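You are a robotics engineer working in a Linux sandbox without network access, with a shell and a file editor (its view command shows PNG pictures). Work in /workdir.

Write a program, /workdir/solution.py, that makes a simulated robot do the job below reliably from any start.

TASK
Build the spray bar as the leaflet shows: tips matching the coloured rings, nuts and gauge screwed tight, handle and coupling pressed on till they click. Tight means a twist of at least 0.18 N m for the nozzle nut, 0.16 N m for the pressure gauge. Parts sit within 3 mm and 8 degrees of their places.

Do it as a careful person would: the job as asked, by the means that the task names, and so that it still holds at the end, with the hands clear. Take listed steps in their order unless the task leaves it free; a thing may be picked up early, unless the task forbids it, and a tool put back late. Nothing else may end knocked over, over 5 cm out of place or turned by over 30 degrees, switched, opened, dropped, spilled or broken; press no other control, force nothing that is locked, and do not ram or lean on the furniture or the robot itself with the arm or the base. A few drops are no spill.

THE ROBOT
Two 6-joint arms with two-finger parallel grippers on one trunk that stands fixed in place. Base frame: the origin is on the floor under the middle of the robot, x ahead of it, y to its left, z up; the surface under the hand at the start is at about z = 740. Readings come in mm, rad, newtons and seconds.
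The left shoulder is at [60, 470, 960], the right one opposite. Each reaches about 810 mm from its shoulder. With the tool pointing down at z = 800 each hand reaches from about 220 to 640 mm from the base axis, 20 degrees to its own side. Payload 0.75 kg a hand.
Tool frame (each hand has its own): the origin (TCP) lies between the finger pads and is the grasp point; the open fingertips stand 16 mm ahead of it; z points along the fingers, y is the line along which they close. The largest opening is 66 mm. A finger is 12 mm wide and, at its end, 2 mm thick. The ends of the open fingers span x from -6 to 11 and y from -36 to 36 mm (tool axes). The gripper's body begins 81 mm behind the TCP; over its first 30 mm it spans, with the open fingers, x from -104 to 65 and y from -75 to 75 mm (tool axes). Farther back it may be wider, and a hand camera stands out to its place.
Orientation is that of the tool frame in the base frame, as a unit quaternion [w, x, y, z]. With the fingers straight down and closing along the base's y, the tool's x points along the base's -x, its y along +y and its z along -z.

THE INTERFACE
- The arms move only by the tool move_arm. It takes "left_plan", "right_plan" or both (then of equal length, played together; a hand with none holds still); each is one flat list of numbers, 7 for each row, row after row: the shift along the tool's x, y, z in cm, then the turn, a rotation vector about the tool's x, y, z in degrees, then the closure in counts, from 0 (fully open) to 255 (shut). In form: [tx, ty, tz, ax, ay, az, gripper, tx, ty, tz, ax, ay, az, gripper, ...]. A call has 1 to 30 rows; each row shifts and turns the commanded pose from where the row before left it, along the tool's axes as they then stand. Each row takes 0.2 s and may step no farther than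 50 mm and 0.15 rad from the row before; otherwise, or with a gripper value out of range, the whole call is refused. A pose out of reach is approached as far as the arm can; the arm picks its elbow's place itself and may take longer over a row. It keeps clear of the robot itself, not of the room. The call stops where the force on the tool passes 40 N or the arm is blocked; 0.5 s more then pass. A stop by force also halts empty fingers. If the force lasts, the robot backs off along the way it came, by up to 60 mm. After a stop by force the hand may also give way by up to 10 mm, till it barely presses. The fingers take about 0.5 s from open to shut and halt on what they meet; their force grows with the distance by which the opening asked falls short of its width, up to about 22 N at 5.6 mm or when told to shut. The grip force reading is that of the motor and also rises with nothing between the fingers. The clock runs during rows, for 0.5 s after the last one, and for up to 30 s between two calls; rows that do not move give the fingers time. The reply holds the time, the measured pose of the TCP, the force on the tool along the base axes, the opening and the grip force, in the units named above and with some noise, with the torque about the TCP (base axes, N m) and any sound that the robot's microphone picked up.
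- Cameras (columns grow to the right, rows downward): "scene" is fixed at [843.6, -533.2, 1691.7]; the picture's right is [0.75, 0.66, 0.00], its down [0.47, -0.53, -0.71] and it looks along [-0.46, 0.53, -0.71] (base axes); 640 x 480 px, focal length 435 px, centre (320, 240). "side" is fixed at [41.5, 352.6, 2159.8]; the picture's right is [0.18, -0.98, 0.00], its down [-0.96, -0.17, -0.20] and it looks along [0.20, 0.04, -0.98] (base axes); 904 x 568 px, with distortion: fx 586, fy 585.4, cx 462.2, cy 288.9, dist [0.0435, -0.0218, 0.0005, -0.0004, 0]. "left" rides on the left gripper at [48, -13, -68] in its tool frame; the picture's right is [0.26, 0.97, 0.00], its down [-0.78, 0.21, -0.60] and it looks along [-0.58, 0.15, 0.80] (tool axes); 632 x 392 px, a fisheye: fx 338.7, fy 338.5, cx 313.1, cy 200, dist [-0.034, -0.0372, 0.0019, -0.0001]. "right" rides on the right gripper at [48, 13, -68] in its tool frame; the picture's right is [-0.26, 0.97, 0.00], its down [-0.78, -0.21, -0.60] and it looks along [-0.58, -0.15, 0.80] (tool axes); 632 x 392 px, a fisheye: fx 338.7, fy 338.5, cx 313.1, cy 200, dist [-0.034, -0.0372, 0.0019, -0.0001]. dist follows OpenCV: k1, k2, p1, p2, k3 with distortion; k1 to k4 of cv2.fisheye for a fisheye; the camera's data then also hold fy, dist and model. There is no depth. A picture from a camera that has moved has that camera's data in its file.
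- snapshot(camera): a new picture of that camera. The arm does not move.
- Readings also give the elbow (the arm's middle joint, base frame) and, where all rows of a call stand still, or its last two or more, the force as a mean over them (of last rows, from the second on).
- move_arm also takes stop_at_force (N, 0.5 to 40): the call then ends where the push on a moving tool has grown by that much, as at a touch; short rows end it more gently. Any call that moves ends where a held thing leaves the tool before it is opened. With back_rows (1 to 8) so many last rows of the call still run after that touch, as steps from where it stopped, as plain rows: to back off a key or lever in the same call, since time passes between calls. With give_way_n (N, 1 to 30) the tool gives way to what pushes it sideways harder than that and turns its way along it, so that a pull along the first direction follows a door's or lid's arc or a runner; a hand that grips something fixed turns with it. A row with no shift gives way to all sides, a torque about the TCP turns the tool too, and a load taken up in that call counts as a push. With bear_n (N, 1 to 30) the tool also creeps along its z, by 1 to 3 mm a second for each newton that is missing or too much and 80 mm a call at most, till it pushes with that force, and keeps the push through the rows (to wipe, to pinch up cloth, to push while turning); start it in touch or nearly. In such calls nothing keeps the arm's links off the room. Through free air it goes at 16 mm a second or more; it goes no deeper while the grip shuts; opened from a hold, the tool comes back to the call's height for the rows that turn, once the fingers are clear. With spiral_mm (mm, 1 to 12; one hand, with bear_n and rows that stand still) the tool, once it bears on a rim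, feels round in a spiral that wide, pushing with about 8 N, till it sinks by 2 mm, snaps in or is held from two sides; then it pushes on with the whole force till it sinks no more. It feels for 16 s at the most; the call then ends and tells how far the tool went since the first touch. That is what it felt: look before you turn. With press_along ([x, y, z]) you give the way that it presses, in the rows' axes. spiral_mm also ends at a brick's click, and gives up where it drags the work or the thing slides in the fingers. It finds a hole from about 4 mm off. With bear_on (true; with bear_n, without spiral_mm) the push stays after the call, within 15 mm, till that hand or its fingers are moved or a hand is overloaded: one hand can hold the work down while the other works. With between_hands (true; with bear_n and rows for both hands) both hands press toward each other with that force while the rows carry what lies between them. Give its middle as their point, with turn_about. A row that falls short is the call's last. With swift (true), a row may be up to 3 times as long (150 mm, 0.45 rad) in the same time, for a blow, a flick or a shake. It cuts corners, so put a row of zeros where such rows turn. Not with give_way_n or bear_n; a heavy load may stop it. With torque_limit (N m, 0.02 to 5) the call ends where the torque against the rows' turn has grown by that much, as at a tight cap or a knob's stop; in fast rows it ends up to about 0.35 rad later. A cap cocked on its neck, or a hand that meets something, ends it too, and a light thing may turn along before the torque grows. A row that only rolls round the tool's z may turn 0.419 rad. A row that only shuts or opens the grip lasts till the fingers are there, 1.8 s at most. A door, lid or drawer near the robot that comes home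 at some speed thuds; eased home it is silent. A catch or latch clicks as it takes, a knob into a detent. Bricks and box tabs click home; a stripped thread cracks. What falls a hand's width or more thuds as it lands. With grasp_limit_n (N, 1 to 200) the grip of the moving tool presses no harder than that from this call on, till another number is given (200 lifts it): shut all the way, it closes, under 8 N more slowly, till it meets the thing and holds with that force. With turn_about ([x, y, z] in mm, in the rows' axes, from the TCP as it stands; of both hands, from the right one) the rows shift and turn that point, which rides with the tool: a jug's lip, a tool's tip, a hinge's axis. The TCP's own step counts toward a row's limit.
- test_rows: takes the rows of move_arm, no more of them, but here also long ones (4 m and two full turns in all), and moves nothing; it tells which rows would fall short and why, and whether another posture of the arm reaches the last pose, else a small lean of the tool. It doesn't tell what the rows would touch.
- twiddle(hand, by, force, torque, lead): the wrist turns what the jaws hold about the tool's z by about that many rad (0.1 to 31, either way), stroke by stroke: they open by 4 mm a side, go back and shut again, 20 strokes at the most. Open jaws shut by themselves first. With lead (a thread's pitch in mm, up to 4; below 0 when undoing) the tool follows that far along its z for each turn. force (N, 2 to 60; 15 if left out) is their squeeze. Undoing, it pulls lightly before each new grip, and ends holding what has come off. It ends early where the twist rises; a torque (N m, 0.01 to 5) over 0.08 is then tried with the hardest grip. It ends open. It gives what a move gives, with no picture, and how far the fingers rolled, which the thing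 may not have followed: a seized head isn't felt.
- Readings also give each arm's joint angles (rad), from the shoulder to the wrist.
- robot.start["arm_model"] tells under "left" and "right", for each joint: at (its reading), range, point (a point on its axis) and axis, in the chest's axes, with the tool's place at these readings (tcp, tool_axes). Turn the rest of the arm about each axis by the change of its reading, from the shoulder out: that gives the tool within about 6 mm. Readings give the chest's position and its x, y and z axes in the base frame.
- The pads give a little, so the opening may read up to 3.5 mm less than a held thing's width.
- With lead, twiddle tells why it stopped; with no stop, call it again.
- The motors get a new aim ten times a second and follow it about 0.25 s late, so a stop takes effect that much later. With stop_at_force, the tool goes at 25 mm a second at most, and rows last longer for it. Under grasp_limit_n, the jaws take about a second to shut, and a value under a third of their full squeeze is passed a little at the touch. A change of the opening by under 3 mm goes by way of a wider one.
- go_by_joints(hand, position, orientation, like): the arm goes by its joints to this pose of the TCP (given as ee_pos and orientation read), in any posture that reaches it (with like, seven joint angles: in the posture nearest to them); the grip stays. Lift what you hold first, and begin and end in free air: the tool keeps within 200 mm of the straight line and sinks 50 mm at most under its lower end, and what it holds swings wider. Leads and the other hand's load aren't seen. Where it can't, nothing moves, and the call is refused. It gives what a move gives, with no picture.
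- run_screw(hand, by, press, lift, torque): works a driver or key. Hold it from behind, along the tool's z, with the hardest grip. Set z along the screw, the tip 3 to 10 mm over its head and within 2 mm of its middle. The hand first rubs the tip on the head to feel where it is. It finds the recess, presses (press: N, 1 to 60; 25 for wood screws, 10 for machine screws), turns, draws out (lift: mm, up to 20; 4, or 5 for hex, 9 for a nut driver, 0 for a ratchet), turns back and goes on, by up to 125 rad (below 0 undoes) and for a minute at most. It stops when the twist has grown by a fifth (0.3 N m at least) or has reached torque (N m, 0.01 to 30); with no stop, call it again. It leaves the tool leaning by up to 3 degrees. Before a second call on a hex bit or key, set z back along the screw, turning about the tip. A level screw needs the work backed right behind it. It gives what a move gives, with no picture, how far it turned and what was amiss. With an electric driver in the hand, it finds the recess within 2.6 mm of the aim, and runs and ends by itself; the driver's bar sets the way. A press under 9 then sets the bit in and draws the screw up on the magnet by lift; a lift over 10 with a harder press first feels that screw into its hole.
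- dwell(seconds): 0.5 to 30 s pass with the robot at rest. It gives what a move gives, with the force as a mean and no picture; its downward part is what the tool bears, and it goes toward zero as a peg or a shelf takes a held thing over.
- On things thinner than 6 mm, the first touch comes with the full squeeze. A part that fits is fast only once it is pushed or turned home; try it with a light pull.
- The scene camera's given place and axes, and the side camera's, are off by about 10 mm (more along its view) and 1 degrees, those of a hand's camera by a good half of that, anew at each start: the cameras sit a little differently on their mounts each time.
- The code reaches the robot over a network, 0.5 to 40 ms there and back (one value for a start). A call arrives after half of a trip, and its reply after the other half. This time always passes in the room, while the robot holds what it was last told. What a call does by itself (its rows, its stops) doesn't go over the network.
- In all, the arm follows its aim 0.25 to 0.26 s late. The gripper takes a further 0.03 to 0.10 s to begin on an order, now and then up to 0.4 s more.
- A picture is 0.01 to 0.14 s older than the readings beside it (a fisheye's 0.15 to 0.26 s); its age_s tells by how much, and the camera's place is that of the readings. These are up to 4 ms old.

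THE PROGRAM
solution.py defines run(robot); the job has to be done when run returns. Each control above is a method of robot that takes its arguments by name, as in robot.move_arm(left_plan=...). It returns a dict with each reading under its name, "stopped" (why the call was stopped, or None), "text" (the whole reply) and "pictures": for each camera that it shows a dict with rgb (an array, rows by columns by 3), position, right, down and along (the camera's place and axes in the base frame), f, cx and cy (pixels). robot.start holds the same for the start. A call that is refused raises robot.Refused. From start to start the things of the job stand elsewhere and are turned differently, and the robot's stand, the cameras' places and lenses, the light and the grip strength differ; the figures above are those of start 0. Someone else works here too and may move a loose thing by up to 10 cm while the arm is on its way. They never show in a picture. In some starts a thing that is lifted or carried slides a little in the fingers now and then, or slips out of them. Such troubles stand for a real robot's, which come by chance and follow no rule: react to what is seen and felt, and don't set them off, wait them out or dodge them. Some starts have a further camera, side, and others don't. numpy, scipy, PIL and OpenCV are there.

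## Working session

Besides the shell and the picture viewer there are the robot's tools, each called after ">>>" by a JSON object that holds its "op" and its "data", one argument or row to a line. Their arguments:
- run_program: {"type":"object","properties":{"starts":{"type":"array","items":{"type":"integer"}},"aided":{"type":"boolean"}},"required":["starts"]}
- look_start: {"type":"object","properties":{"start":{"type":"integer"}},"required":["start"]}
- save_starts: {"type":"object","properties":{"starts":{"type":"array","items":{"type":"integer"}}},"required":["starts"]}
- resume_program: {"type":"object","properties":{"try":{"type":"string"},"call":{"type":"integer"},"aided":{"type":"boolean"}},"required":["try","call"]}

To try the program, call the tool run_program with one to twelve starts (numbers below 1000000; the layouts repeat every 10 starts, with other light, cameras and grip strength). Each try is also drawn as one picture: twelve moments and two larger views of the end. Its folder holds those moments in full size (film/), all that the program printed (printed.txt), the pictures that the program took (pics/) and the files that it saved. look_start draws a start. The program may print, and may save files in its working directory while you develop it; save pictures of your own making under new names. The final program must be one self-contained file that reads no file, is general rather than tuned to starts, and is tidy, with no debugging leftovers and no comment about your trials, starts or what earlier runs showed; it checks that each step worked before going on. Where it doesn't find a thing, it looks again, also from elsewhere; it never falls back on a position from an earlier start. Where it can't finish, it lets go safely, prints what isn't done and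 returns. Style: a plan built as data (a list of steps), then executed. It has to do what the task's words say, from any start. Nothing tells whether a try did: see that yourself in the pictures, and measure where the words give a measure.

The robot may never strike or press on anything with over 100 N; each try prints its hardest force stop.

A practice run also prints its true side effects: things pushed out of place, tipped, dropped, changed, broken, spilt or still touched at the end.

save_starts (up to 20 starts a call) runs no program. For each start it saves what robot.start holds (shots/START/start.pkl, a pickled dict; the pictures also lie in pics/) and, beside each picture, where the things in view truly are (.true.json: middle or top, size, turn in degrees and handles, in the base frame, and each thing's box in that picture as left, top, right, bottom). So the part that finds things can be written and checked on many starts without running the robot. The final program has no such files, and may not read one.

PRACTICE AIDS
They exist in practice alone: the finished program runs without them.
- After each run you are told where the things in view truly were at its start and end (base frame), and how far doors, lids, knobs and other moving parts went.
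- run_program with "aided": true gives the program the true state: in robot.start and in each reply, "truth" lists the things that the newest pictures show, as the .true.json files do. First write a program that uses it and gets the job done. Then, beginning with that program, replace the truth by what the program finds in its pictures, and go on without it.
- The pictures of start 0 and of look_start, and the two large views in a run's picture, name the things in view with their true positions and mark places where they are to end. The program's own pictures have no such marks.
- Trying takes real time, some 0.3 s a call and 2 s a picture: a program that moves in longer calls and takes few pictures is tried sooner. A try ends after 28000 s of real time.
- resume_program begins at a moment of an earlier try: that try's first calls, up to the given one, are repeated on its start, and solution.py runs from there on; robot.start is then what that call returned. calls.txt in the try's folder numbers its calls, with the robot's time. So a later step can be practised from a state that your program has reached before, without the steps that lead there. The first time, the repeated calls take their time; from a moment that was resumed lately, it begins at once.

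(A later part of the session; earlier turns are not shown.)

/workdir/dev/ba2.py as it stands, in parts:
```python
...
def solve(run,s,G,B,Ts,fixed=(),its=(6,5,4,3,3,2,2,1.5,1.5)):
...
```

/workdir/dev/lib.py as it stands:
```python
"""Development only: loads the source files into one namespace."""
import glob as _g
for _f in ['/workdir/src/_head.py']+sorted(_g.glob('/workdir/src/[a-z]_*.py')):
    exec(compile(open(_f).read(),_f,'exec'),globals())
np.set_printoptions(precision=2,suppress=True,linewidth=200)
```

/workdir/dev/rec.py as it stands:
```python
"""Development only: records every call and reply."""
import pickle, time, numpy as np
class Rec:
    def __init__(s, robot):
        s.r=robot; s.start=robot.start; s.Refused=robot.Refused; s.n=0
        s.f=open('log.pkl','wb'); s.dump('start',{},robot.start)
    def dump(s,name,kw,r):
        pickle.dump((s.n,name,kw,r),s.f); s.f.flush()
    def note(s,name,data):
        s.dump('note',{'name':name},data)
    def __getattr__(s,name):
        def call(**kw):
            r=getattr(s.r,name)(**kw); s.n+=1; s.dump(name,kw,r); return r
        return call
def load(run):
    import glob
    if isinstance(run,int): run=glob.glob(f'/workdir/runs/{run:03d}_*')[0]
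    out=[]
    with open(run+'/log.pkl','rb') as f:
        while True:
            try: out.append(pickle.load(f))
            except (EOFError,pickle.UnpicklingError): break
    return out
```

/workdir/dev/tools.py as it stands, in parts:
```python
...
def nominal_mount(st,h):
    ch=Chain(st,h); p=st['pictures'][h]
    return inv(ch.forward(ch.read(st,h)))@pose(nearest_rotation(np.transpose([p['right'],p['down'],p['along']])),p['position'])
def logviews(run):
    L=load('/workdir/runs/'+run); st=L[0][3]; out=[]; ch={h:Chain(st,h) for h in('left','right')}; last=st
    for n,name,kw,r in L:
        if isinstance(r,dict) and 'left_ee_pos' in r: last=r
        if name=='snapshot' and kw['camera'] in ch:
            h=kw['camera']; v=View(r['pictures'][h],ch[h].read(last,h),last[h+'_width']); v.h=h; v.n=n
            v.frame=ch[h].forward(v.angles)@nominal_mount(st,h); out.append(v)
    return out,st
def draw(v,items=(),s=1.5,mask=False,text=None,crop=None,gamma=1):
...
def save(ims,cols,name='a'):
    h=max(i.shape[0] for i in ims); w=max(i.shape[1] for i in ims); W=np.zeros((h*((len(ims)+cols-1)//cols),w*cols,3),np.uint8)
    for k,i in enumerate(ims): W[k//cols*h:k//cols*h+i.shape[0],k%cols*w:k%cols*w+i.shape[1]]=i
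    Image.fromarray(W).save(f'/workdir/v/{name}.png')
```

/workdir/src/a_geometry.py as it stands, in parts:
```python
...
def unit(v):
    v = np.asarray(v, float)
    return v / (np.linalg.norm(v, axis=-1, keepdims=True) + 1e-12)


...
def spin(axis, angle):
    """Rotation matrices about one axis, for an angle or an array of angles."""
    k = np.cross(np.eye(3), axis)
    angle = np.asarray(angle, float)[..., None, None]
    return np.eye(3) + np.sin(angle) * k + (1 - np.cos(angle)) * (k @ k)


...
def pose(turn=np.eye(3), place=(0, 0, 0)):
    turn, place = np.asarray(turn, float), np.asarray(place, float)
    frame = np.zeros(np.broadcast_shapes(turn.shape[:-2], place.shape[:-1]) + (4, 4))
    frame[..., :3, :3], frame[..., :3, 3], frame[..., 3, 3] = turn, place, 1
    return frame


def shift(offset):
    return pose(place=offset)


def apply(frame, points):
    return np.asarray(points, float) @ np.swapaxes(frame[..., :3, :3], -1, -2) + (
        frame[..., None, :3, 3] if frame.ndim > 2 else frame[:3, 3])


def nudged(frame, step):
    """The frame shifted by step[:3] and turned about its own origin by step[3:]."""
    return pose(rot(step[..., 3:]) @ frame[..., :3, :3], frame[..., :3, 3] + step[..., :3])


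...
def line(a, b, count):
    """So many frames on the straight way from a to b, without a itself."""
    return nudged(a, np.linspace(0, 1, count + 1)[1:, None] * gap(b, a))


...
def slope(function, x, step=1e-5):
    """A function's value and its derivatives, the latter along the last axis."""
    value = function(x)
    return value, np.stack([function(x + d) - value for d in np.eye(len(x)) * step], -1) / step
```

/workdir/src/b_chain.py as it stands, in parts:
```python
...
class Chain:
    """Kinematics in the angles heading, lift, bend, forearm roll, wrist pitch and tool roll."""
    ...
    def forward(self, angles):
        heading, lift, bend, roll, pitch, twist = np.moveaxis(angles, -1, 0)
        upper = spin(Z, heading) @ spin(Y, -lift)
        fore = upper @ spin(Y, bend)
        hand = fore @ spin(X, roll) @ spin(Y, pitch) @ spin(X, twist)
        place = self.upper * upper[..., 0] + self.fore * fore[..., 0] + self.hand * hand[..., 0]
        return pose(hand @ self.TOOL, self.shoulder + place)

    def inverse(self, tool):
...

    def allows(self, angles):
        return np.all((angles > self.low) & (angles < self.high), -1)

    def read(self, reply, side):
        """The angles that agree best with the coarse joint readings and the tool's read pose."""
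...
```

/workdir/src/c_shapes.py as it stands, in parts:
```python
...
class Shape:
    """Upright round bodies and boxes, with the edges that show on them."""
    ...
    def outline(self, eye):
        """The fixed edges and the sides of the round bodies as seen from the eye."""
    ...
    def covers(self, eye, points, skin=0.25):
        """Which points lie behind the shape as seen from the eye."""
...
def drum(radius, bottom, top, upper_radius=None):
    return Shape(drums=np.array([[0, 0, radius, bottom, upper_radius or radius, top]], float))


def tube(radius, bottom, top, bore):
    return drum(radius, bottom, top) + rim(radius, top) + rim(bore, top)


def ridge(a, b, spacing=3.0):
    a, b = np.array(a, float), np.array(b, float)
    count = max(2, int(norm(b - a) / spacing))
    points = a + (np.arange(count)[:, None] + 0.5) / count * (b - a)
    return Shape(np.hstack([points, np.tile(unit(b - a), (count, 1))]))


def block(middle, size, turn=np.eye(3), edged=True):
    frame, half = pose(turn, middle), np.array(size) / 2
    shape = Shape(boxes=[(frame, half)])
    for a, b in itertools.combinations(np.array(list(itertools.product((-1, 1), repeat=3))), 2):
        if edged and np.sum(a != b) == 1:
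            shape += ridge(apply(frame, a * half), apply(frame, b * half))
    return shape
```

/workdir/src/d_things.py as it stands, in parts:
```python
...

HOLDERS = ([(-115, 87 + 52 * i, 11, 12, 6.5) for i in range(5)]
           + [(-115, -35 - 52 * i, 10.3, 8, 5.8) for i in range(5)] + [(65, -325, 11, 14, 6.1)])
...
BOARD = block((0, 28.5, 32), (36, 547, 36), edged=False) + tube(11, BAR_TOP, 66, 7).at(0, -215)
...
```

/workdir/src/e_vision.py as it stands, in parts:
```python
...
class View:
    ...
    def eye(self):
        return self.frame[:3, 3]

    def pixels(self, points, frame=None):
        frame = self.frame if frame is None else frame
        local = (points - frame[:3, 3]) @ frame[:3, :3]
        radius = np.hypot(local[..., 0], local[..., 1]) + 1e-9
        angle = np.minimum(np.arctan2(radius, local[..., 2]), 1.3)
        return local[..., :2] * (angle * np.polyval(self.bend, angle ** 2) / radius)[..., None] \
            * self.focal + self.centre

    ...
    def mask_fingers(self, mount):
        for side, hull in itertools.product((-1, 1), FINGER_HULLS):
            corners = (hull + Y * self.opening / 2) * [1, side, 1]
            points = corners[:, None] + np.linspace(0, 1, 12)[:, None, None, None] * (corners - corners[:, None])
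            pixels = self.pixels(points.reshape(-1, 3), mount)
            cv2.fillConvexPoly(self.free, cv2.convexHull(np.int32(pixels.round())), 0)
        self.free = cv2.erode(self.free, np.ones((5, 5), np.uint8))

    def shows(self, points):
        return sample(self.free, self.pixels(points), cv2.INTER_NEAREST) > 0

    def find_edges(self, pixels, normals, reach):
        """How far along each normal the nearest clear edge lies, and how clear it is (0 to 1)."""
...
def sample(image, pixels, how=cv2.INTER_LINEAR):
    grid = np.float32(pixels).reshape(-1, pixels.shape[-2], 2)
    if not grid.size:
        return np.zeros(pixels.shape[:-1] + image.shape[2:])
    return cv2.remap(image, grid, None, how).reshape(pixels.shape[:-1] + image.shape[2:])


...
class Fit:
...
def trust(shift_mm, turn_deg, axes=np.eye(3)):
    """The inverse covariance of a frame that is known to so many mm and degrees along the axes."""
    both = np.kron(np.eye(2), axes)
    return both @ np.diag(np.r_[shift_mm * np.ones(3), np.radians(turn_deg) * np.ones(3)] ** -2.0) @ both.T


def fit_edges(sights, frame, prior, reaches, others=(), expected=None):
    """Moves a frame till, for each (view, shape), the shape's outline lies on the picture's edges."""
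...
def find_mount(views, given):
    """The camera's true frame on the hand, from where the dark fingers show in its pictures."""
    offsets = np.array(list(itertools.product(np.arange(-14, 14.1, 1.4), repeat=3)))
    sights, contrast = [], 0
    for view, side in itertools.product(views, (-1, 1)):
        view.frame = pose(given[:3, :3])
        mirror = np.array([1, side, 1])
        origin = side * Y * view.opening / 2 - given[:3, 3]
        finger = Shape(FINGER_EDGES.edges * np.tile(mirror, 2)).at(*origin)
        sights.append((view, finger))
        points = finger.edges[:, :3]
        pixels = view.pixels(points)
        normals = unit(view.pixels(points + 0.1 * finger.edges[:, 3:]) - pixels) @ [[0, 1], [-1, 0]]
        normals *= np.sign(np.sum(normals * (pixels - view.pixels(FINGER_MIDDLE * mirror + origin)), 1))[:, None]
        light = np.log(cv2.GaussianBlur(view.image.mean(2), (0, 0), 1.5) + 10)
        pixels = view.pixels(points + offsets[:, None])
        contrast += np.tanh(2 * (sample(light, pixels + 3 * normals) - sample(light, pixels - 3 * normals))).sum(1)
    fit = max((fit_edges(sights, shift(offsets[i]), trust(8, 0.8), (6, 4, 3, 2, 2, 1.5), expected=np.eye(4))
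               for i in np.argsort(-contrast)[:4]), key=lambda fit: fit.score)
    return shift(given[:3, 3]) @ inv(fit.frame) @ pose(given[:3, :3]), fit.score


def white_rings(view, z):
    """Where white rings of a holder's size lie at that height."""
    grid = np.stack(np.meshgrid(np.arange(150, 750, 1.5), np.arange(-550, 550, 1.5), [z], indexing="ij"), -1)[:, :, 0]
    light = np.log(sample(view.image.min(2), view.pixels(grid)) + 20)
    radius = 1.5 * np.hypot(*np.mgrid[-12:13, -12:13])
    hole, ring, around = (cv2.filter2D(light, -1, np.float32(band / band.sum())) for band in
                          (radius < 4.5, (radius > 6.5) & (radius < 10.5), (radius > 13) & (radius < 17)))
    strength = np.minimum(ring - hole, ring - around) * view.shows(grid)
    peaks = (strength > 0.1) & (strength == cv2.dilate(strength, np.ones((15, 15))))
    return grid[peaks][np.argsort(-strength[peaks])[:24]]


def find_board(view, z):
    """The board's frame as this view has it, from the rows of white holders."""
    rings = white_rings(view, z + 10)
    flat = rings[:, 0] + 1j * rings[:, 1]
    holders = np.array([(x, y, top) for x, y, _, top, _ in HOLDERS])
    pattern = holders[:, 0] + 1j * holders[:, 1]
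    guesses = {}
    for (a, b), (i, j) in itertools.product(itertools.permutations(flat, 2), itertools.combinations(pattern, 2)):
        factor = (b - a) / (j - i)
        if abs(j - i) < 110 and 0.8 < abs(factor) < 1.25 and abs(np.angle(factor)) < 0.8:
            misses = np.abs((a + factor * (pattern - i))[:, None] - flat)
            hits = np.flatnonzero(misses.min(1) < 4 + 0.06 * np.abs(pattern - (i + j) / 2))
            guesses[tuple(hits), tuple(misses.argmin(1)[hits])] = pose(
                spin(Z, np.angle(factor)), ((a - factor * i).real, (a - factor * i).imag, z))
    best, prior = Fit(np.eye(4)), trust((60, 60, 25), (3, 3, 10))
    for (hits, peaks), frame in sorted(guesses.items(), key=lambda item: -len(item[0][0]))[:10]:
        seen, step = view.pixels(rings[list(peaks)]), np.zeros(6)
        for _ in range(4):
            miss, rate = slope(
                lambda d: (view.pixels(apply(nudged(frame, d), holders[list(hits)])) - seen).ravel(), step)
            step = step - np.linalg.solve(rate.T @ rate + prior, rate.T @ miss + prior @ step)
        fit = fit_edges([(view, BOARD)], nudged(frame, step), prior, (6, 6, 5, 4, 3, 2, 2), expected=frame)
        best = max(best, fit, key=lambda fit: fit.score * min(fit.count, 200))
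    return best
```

View /workdir/v/a.png

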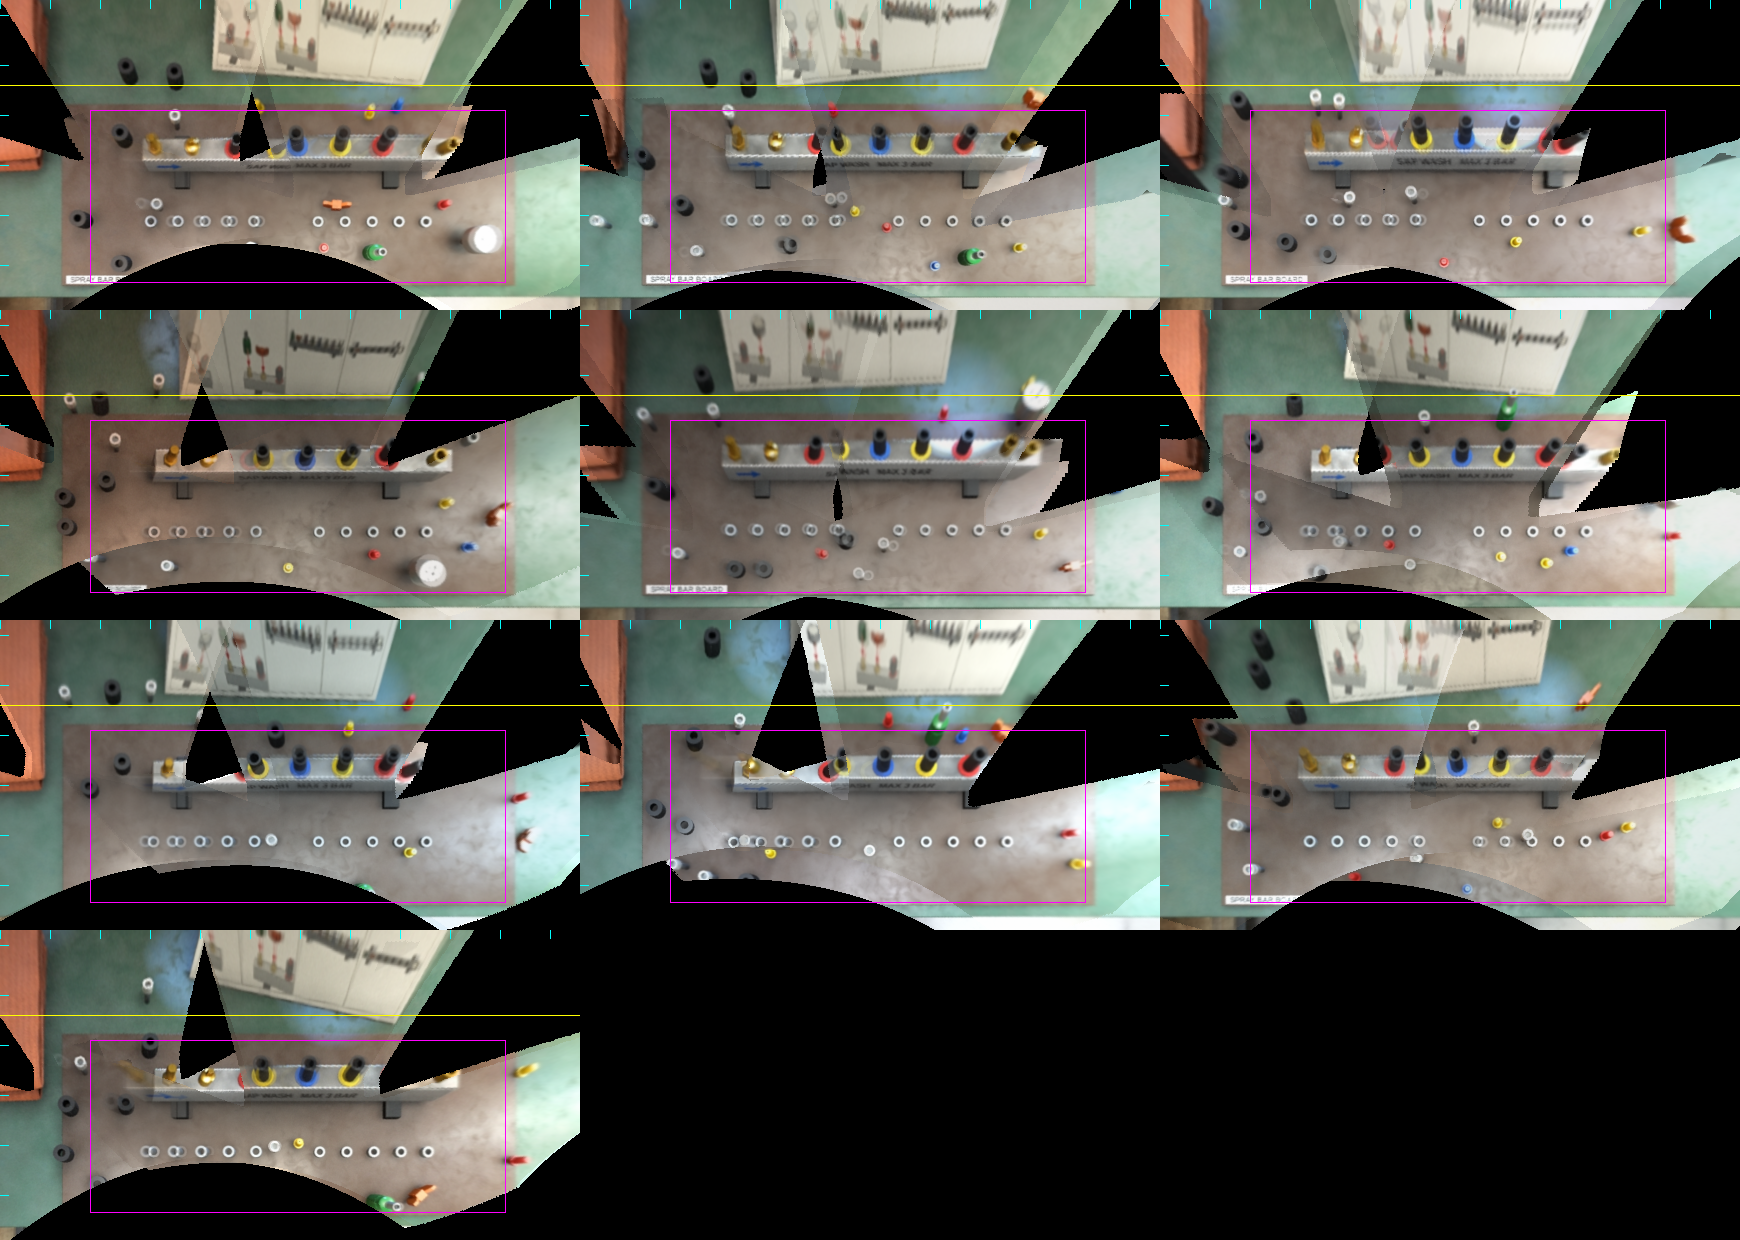

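```bash
cd /workdir/src; sed -i 's/np.arange(-14, 14.1, 1.4)/np.arange(-18, 18.1, 1.5)/' e_vision.py; cat > f_calibration.py <<'E'
# ---------------------------------------------------------------- where a hand truly is

class Calibration:
    """Learns from pictures of the board where the hand is in the board's frame at given angles."""

    SPREAD = np.r_[30, 30, 8, np.radians([0.8, 0.8, 4]),        # the arm's foot
                   np.radians([0.5, 2, 2, 2, 2, 2]),            # the joints' zeros
                   0.4, 0.4, 0.4, np.radians([0.3, 0.3, 0.3]),  # the camera's seat
                   np.radians([0.4, 0.4, 0.2])]                 # sag under the arm's weight

    def __init__(self, chain, mount):
        self.chain, self.mount = chain, mount
        self.foot = shift(chain.shoulder - Z * MAT_HEIGHT)
        self.errors = np.zeros(len(self.SPREAD))
        self.covariance = np.diag(self.SPREAD ** 2)
        self.sightings = []
        self.tweak = np.eye(4)

    def _parts(self, errors):
        before = nudged(self.foot, errors[:6]) @ shift(-self.chain.shoulder)
        return before, nudged(self.mount, errors[12:18])

    def _offsets(self, angles, errors):
        offsets = errors[6:12] + 0 * angles
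        offsets[..., [1, 2, 4]] += errors[18:] * self.chain.loads(angles)
        return offsets

    def _camera(self, angles, errors):
        before, after = self._parts(errors)
        return before @ self.chain.forward(angles + self._offsets(angles, errors)) @ after

    def camera(self, angles):
        return self.tweak @ self._camera(angles, self.errors)

    def tool(self, angles):
        return self.camera(angles) @ inv(self.mount)

    def angles(self, tool):
        before, after = self._parts(self.errors)
        angles = self.chain.inverse(inv(self.tweak @ before) @ tool @ self.mount @ inv(after))
        return angles - self._offsets(angles - self._offsets(angles, self.errors), self.errors)

    def _wobble(self, angles):
        """The covariance, about the board's origin, of what the model leaves unexplained."""
        carry = np.eye(6)
        carry[:3, 3:] = np.cross(np.eye(3), self.tool(angles)[:3, 3])
        return carry @ inv(trust(0.25, 0.06)) @ carry.T

    def doubt(self, angles):
        """The covariance of the board's frame as a picture from these angles will show it."""
        back = inv(self._camera(angles, self.errors))
        rate = slope(lambda e: gap(self._camera(angles, e) @ back, np.eye(4)), self.errors)[1]
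        return rate @ self.covariance @ rate.T + self._wobble(angles)

    def learn(self, view, board):
        """Takes in the board's frame as fitted in a view, and makes the model true near that view."""
        if not self.sightings:
            heading = np.arctan2(board.frame[1, 0], board.frame[0, 0])
            self.foot = inv(pose(spin(Z, heading), board.frame[:3, 3] * [1, 1, 0])) @ self.foot
        axes = np.kron(np.eye(2), board.frame[:3, :3])
        own = axes.T @ board.knowledge @ axes + trust(1e3, 1e3)
        seen, wobble = inv(view.frame) @ board.frame, self._wobble(view.angles)
        self.sightings.append((view.angles, seen, np.linalg.cholesky(inv(inv(own) + wobble)).T))
        angles, seens, roots = map(np.array, zip(*self.sightings))

        def misses(errors):
            return np.einsum("nij,nj->ni", roots, gap(self._camera(angles, errors) @ seens, np.eye(4)))

        for _ in range(2 if len(angles) > 4 else 5):
            miss, rate = slope(misses, self.errors, 1e-6)
            weight = 1 / (1 + np.sum(miss ** 2, 1) / 40)
            weight /= weight.max()
            self.covariance = inv(np.einsum("n,nij,nik->jk", weight, rate, rate) + np.diag(self.SPREAD ** -2.0))
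            self.errors = self.errors - self.covariance @ (
                np.einsum("n,nij,ni->j", weight, rate, miss) + self.errors / self.SPREAD ** 2)
        rest = gap(self._camera(view.angles, self.errors) @ seen, np.eye(4))
        self.tweak = inv(nudged(np.eye(4), np.linalg.solve(own + inv(wobble), own @ rest)))

    def place(self, view, board_shape, others=()):
        """Gives the view its camera's frame. Tells whether the board was seen in it."""
        self.tweak = np.eye(4)
        view.frame = self.camera(view.angles)
        fit = Fit(np.eye(4))
        if self.sightings:
            fit = fit_edges([(view, board_shape)], np.eye(4), inv(4 * self.doubt(view.angles)),
                            (6, 4, 3, 2, 1.5), others)
        if fit.score < 0.45 and len(self.sightings) < 6:
            fit = find_board(view)
        seen = fit.score >= 0.45 and fit.count >= (40 if len(self.sightings) > 3 else 150)
        if seen:
            self.learn(view, fit)
            view.frame = self.camera(view.angles)
        view.board = fit
        return seen
E
python3 - <<'E'
s=open('b_chain.py').read()
s=s.replace('''    def allows(''','''    def loads(self, angles):
        """How hard the arm's weight bears on shoulder, elbow and wrist; about 1 when stretched out."""
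        lift, bend, pitch = angles[..., 1], angles[..., 2], angles[..., 4]
        wrist = np.cos(lift - bend - pitch)
        elbow = np.cos(lift - bend) + 0.3 * wrist
        return np.stack([0.65 * np.cos(lift) + 0.4 * elbow, elbow, wrist], -1)

    def allows(''')
open('b_chain.py','w').write(s)
s=open('e_vision.py').read()
s=s.replace('''def white_rings(view, z):
    """Where white rings of a holder's size lie at that height."""
    grid = np.stack(np.meshgrid(np.arange(150, 750, 1.5), np.arange(-550, 550, 1.5), [z], indexing="ij"), -1)[:, :, 0]
''','''def plane(x_range, y_range, z, step):
    """A grid of points on a level plane."""
    return np.stack(np.meshgrid(np.arange(*x_range, step), np.arange(*y_range, step), [z], indexing="ij"), -1)[:, :, 0]


def white_rings(view):
    """Where white rings of a holder's size and height lie."""
    grid = plane(view.eye[0] + np.array([-200, 450]), view.eye[1] + np.array([-450, 450]), 10, 1.5)
''').replace("def find_board(view, z):","def find_board(view):").replace("white_rings(view, z + 10)","white_rings(view)").replace(".imag, z))",".imag, 0))")
open('e_vision.py','w').write(s)
s=open('d_things.py').read()
s=s.replace("HOLDERS = (","MAT_HEIGHT = 748\nHOLDERS = (",1)
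open('d_things.py','w').write(s)
E
cd ../dev; cat >> tools.py <<'E'
def calibrate(runs,verbose=False):
    V=[]
    for run in runs:
        v,st=logviews(run); V+=v
    cal={}
    for h in('left','right'):
        vs=[v for v in V if v.h==h]; pick={round(v.opening):v for v in vs if v.opening>30}
        M,sc=find_mount(list(pick.values()),nominal_mount(st,h)); c=cal[h]=Calibration(Chain(st,h),M)
        for v in vs:
            v.mask_fingers(M); t=time.time(); c.tweak=np.eye(4); pred=c.tool(v.angles); v.ok=c.place(v,BOARD)
            g=gap(c.tool(v.angles),pred)
            if verbose: print(h,v.n,v.ok,'%.2f %4d'%(v.board.score,v.board.count),g[:3],np.degrees(g[3:]),'%.2f'%(time.time()-t))
        if verbose: print(c.errors[:3],np.degrees(c.errors[3:12]),c.errors[12:15],np.degrees(c.errors[15:]),inv(c._parts(c.errors)[0])[:3,3])
        for v in vs:
            c.tweak=np.eye(4); v.frame=c.camera(v.angles); n=len(c.sightings)
            if v.ok: c.place(v,BOARD); del c.sightings[n:]
    return V,cal
E
cat > t5.py <<'E'
from tools import *
V,cal=calibrate(['004_start0','006_start0'],True)
for v in V: v.image=None
pickle.dump((V,cal),open('t5.pkl','wb'))
E
python3 t5.py | awk 'NR<=12 || (NR>30&&NR<66) || NR>92'
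```

```text
left 113 True 0.81  306 [-469.88   80.34    0.67] [ 0.54 -2.34 -0.79] 0.44
left 116 False 0.74   44 [0. 0. 0.] [0. 0. 0.] 0.02
left 119 True 0.82  290 [-0.02  0.17 -0.62] [ 0.    0.23 -0.1 ] 0.05
left 122 False 0.34  145 [0. 0. 0.] [0. 0. 0.] 0.31
left 125 True 0.83  230 [ 1.43  0.71 -0.73] [0.14 0.34 0.1 ] 0.05
left 128 False 0.15  805 [0. 0. 0.] [0. 0. 0.] 0.35
left 131 True 0.75  430 [-0.02 -0.   -0.17] [-0.01 -0.12  0.04] 0.06
left 134 True 0.64  848 [-0.08 -0.48  0.11] [0.02 0.1  0.06] 0.04
left 137 True 0.68  660 [-0.19 -0.06 -0.37] [0.06 0.01 0.04] 0.04
left 140 True 0.91   48 [ 0.21 -0.08  0.15] [-0.01 -0.04  0.01] 0.04
left 143 True 0.83  233 [0.06 0.22 0.19] [-0.04  0.01  0.03] 0.03
left 146 True 0.75  504 [ 0.13  0.12 -0.05] [ 0.03 -0.01  0.03] 0.04
left 203 False 0.00    0 [0. 0. 0.] [0. 0. 0.] 0.01
left 206 True 0.78  271 [-0.09  0.21  0.11] [0.02 0.   0.02] 0.04
left 209 False 0.00    0 [0. 0. 0.] [0. 0. 0.] 0.01
left 212 True 0.72  292 [-0.03 -0.17  0.24] [ 0.01  0.01 -0.02] 0.04
left 215 True 0.91  172 [-0.11 -0.   -0.08] [ 0.01  0.02 -0.02] 0.03
left 218 True 0.87  129 [-0.09 -0.06  0.06] [-0.03  0.03 -0.01] 0.03
left 18 True 0.89  116 [-0.14  0.13 -0.07] [ 0.01  0.02 -0.04] 0.03
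left 20 True 0.88  128 [-0.01 -0.07  0.11] [-0.03  0.01 -0.01] 0.03
left 22 True 0.88  164 [-0.03 -0.15  0.1 ] [-0.02  0.01  0.02] 0.04
left 24 True 0.87  164 [-0.04 -0.08  0.12] [-0.03  0.01  0.03] 0.03
left 26 True 0.81  251 [-0.24  0.13 -0.1 ] [0.04 0.04 0.04] 0.04
left 28 True 0.80  329 [-0.13  0.14 -0.04] [0.04 0.03 0.03] 0.04
left 30 True 0.79  328 [-0.15  0.29 -0.04] [0.04 0.01 0.04] 0.04
left 56 False 0.86   28 [0. 0. 0.] [0. 0. 0.] 0.01
left 58 True 0.76   58 [-0.21 -0.19  0.02] [-0.02  0.02 -0.05] 0.03
left 60 True 0.80  137 [ 0.17 -0.14 -0.29] [ 0.03 -0.01  0.01] 0.03
left 62 True 0.53  646 [ 0.04  0.07 -0.96] [-0.2   0.13  0.09] 0.05
left 64 True 0.72  160 [-0.14  0.18  0.4 ] [-0.03  0.01 -0.02] 0.03
left 66 True 0.76  206 [-0.07 -0.03  0.1 ] [ 0.05 -0.04 -0.07] 0.03
left 68 False 0.91   20 [0. 0. 0.] [0. 0. 0.] 0.01
left 70 True 0.64  446 [-0.21 -0.24  0.27] [-0.   -0.01  0.03] 0.04
[-15.1   -1.55   1.25] [ 0.02 -0.52  0.22  0.   -0.95 -0.26  1.96 -0.93 -0.8 ] [-0.04  0.1  -0.11] [ 0.09 -0.14 -0.06  0.12 -0.05  0.01] [477.83 -79.65 743.24]
right 4 True 0.65  915 [-470.31   82.85    1.08] [-0.09  1.53  0.28] 0.38
right 7 True 0.69  428 [ 2.4  -1.3  -0.08] [-0.23 -0.05  0.06] 0.05
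right 10 True 0.83  431 [ 0.3   0.32 -0.44] [-0.11 -0.02 -0.05] 0.05
right 13 True 0.77  607 [-0.11 -0.28  0.24] [-0.13 -0.06 -0.04] 0.05
right 16 True 0.63  268 [ 0.41  0.23 -0.08] [-0.02 -0.03 -0.  ] 0.03
right 19 True 0.71  621 [ 0.11 -0.08 -0.11] [-0.07  0.03  0.  ] 0.04
right 22 True 0.69  461 [-0.01  0.17 -0.19] [ 0.01 -0.02  0.02] 0.03
right 25 True 0.78  459 [-0.    0.1   0.15] [-0.01 -0.02  0.04] 0.03
right 28 True 0.70  342 [-0.07 -0.07 -0.  ] [-0.03  0.01 -0.02] 0.03
right 31 True 0.69  924 [0.47 0.12 0.25] [ 0.02 -0.05  0.05] 0.04
right 34 True 0.67  865 [-0.24 -0.18 -0.02] [0.02 0.09 0.04] 0.04
right 37 True 0.75  354 [-0.3  -0.07 -0.01] [-0.   -0.02  0.08] 0.03
right 40 True 0.70  426 [-0.02 -0.07 -0.17] [0.04 0.02 0.03] 0.03
right 11 True 0.70   68 [-0.03  0.11  0.04] [-0.01 -0.    0.01] 0.03
right 13 True 0.71   67 [-0.03  0.12  0.04] [-0.01 -0.    0.  ] 0.03
right 15 True 0.70   69 [ 0.07 -0.03 -0.06] [-0.03 -0.   -0.02] 0.03
right 35 True 0.59  751 [ 0.04 -0.49 -0.13] [-0.02  0.06  0.05] 0.04
right 37 True 0.60  640 [ 0.15 -0.45  0.1 ] [-0.   -0.02  0.01] 0.04
right 39 True 0.63  480 [ 0.23 -0.18  0.05] [0.05 0.04 0.08] 0.04
right 41 True 0.69  513 [-0.13  0.25 -0.19] [ 0.03 -0.    0.05] 0.04
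right 43 True 0.62  436 [-0.1   0.   -0.03] [-0.03  0.01  0.03] 0.04
right 45 True 0.73  377 [-0.09 -0.31 -0.02] [ 0.01 -0.04 -0.  ] 0.04
right 47 True 0.84   93 [-0.28  0.26 -0.02] [ 0.01  0.01 -0.04] 0.04
right 49 True 0.88   73 [-0.02  0.25 -0.15] [ 0.   -0.01 -0.02] 0.03
right 51 True 0.72  149 [-0.14  0.03  0.02] [-0.02 -0.01  0.  ] 0.04
right 53 True 0.71  144 [0.03 0.25 0.01] [0.07 0.01 0.04] 0.05
[10.18  2.92  1.09] [ 0.06 -0.46 -0.33 -0.01 -0.52  0.4   0.42  1.37 -0.28] [-0.15  0.15 -0.65] [ 0.   -0.12 -0.1   0.14 -0.12  0.  ] [461.42 -83.75 743.31]
```

```bash
cd /workdir/dev; ls ../src; cat >> tools.py <<'E'
def cached(name='t5.pkl'):
    V,cal=pickle.load(open('/workdir/dev/'+name,'rb'))
    for v in V: v.image=cv2.GaussianBlur(v.rgb.astype(np.float32),(0,0),0.5)
    return V,cal
def best_views(V,P,n=8):
    P=np.array(P,float); c=[v for v in V if v.ok and v.shows(P+np.array([[0,0,0],[12,0,0],[-12,0,0],[0,12,0],[0,-12,0.]])).all() and not BOARD.covers(v.eye,P[None])[0]]
    return sorted(c,key=lambda v:norm(v.eye-P))[:n]
def ortho_view(v,P,r=40,res=0.25,gamma=.7):
    """picture resampled on the vertical plane through P that faces the camera"""
    P=np.array(P,float); side=unit(np.cross(Z,v.eye-P)); s=np.arange(-r,r,res)
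    G=P+s[None,:,None]*side-s[:,None,None]*Z
    im=np.uint8(255*(sample(v.image,v.pixels(G),cv2.INTER_CUBIC).clip(0,255)/255)**gamma).copy()
    for k in range(-r,r,10): i=int((k+r)/res); cv2.line(im,(i,0),(i,6),(0,255,255)); cv2.line(im,(0,i),(6,i),(0,255,255))
    cv2.putText(im,'%d el%.0f d%.0f'%(v.n,np.degrees(np.arcsin(unit(v.eye-P)[2])),norm(v.eye-P)),(10,20),0,.45,(0,255,255))
    return im
E
cat > t6.py <<'E'
from tools import *
V,cal=cached(); ims=[]
for P,r in (([-84,-72,12],40),([-183,-145,35],40),([-153,-320,25],40),([0,213,62],30),([0,277,68],30)):
    vs=best_views(V,P,14); vs=vs[:2]+sorted(vs[2:],key=lambda v:unit(v.eye-P)[2])[:3]
    ims+=[ortho_view(v,P,r,r/150) for v in vs]; ims+=[np.zeros((9,9,3),np.uint8)]*(5-len(vs))
save(ims,5)
E
python3 t6.py
```

```text
_head.py
a_geometry.py
b_chain.py
c_shapes.py
d_things.py
e_vision.py
f_calibration.py
```

View /workdir/v/a.png

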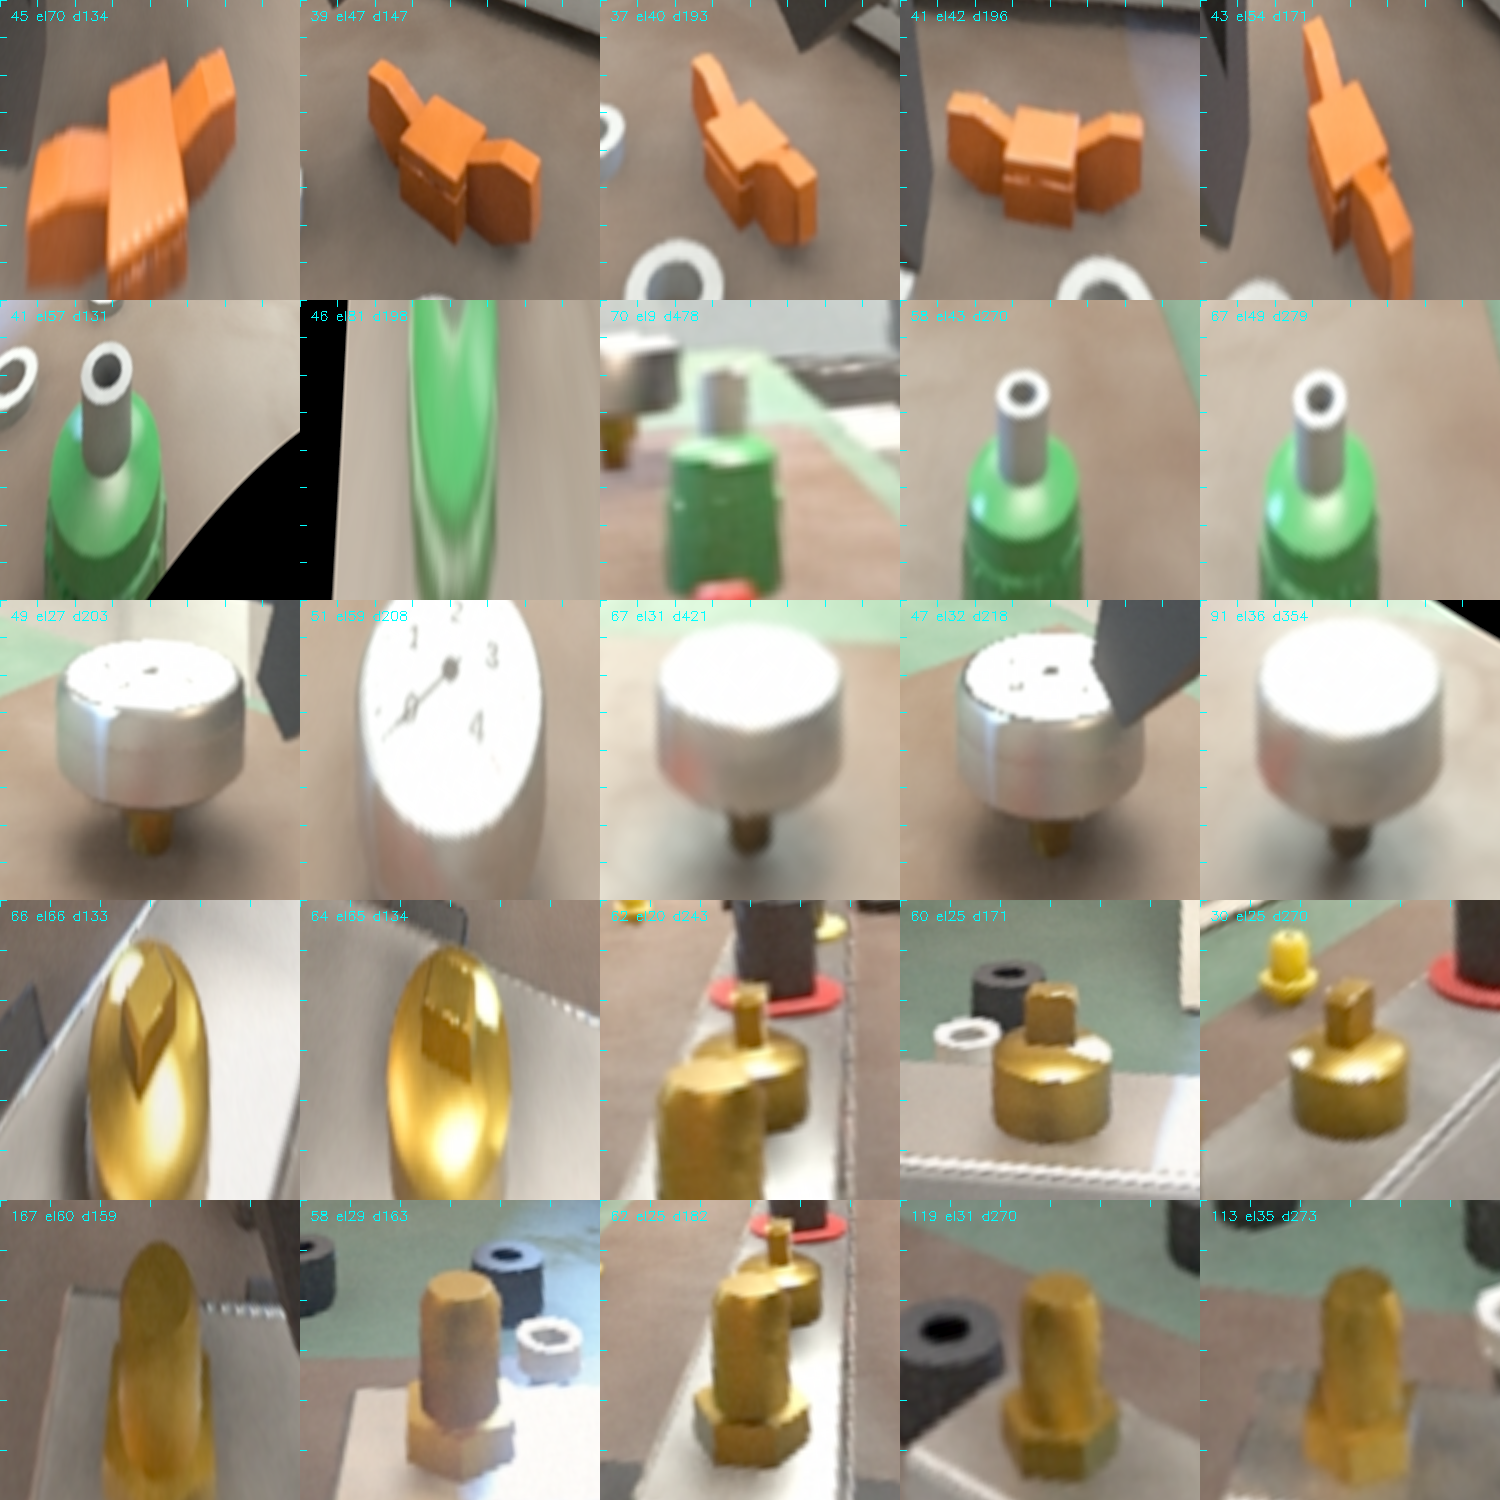

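```bash
cd /workdir/dev; cat >> tools.py <<'E'
from scipy.optimize import least_squares
from scipy.spatial import cKDTree
def fit_dims(vs,build,p,fixed=(),reaches=(6,5,4,3,2,2,1.5),others=()):
    p=dict(p); keys=[k for k in p if k not in fixed]
    def proj(v,shape,T,vis=False):
        eye=apply(inv(T),v.eye); e=shape.outline(eye)
        if vis:
            e=e[~shape.covers(eye,e[:,:3])]; e=e[v.shows(apply(T,e[:,:3]))]
            for o in others: e=e[~o.covers(v.eye,apply(T,e[:,:3]),0.)]
        P=apply(T,e[:,:3]); uv=v.pixels(P); return P,uv,unit(v.pixels(P+.05*e[:,3:]@T[:3,:3].T)-uv)@[[0,1],[-1,0]]
    for R in reaches:
        sh,T=build(p); ms=[]
        for v in vs:
            P,uv,n=proj(v,sh,T,True); o,w=v.find_edges(uv,n,R); ms.append((P,uv+n*o[:,None],w))
        def res(x):
            sh,T=build({**p,**{k:p[k]+d for k,d in zip(keys,x)}}); r=[]
            for v,(P,m,w) in zip(vs,ms):
                Q,uv,n=proj(v,sh,T); i=cKDTree(Q).query(P)[1]; r.append(((uv[i]-m)*n[i]).sum(1)*np.sqrt(w))
            return np.r_[np.concatenate(r),x*.5]
        x=np.zeros(len(keys))
        for _ in range(2):
            r,J=slope(res,x,1e-3); J[np.abs(J).max(1)>30]=0; W=1/(1+(r/(.3*R))**2); x=x-np.linalg.solve(J.T*W@J,J.T*W@r)
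        for k,d in zip(keys,x): p[k]+=d
    print({k:round(float(v),2) for k,v in p.items()},'med %.2f'%np.median(np.abs(r)))
    return p,build(p)
def closeups(vs,shape,T,P,r,n=5,px=280):
    out=[]
    for v in vs[:n]:
        rp=r/norm(v.eye-P)*338; out.append(draw(v,[(shape,T)],s=px/2/rp,crop=(P,rp),gamma=.7)[:px,:px])
    return out+[np.zeros((9,9,3),np.uint8)]*(n-len(out))
E
cat > t7.py <<'E'
from tools import *
V,cal=cached(); ims=[]
def poly(pts): 
    s=Shape()
    for a,b in zip(pts,pts[1:]): s+=ridge(a,b)
    return s
def handle(p):
    s=block((0,0,p['h']/2),(p['sx'],p['sy'],p['h']))
    for k in(-1,1):
        prof=[(p['sy']/2,p['b0']),(p['y1'],p['b1']),(p['L'],p['b2']),(p['L'],p['H']),(p['y2'],p['H']),(p['sy']/2,p['t0'])]
        for x in(-p['t']/2,p['t']/2): s+=poly([(x,k*y,z) for y,z in prof])
        for y,z in prof[2:5]: s+=ridge((-p['t']/2,k*y,z),(p['t']/2,k*y,z))
        s+=block((0,k*(p['L']+p['y2'])/2,(p['H']+p['b2'])/2),(p['t'],p['L']-p['y2'],p['H']-p['b2']),edged=False)
        s+=block((0,k*(p['sy']/2+p['y2'])/2,(p['t0']+p['b1'])/2),(p['t'],p['y2']-p['sy']/2,p['t0']-p['b1']),edged=False)
    return s,pose(spin(Z,np.radians(p['yaw'])),(p['x'],p['y'],0))
def coupling(p):
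    return drum(p['r0'],0,p['z0'])+rim(p['r0'],0)+drum(p['r1'],p['z0'],p['z1'])+rim(p['r1'],p['z1'])+rim(p['rt'],p['z2'])+tube(p['rt'],p['z2'],p['H'],p['ri']),shift((p['x'],p['y'],0))
def gauge(p):
    return drum(p['rs'],0,p['z0'])+rim(p['rs'],0)+drum(p['r'],p['z0'],p['z1'])+rim(p['r'],p['z0'])+rim(p['rf'],p['H']),shift((p['x'],p['y'],0))
def valve(p):
    return drum(p['r'],50,p['z0'])+rim(p['r'],50)+rim(p['r'],p['z0'])+block((0,0,(p['H']+p['z1'])/2),(p['sx'],p['sy'],p['H']-p['z1'])),shift((p['x'],p['y'],0))
def inlet(p):
    return drum(10,50,58)+drum(p['r'],58,p['z0'])+drum(p['r'],p['z0'],p['H'],p['rt'])+rim(p['rt'],p['H']),shift((p['x'],p['y'],0))
for f,p,zc,r,fx in ((handle,dict(x=-84,y=-73,yaw=0,sx=15,sy=19,h=16,b0=2,y1=18,b1=2,b2=8,L=26,H=22,y2=19,t0=15,t=6),12,35,()),
  (coupling,dict(x=-183,y=-146,r0=15.5,z0=25,r1=14.5,z1=37,z2=39,rt=6.7,H=57,ri=3.5),30,40,('z0',)),
  (gauge,dict(x=-153,y=-320,rs=6,z0=25,r=25,z1=44,rf=23.5,H=46),28,36,('z1',)),
  (valve,dict(x=0,y=213.5,r=12,z0=62,z1=64,H=74,sx=6,sy=10),62,22,()),
  (inlet,dict(x=0,y=278,r=8,z0=74,H=81,rt=6.3),68,22,('z0',))):
    P=np.array([p['x'],p['y'],zc]); vs=best_views(V,P,9); p,(sh,T)=fit_dims(vs,f,p,fx); ims+=closeups(vs,sh,T,P,r)
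save(ims,5)
E
python3 t7.py
```

```text
{'x': -83.99, 'y': -70.04, 'yaw': -2.75, 'sx': 15.8, 'sy': 17.61, 'h': 15.5, 'b0': 0.32, 'y1': 16.02, 'b1': 0.57, 'b2': 8.31, 'L': 25.77, 'H': 21.64, 'y2': 17.88, 't0': 15.46, 't': 6.24} med 0.23
{'x': -183.37, 'y': -146.34, 'r0': 16.27, 'z0': 25.0, 'r1': 14.18, 'z1': 35.31, 'z2': 39.74, 'rt': 6.49, 'H': 54.95, 'ri': 6.08} med 0.00
{'x': -152.9, 'y': -319.89, 'rs': 5.09, 'z0': 24.74, 'r': 24.78, 'z1': 44.0, 'rf': 23.68, 'H': 46.15} med 0.20
{'x': 0.2, 'y': 213.11, 'r': 11.92, 'z0': 61.64, 'z1': 63.92, 'H': 73.62, 'sx': 5.76, 'sy': 9.78} med 0.30
{'x': 0.17, 'y': 275.28, 'r': 8.04, 'z0': 74.0, 'H': 80.83, 'rt': 6.25} med 0.32
```

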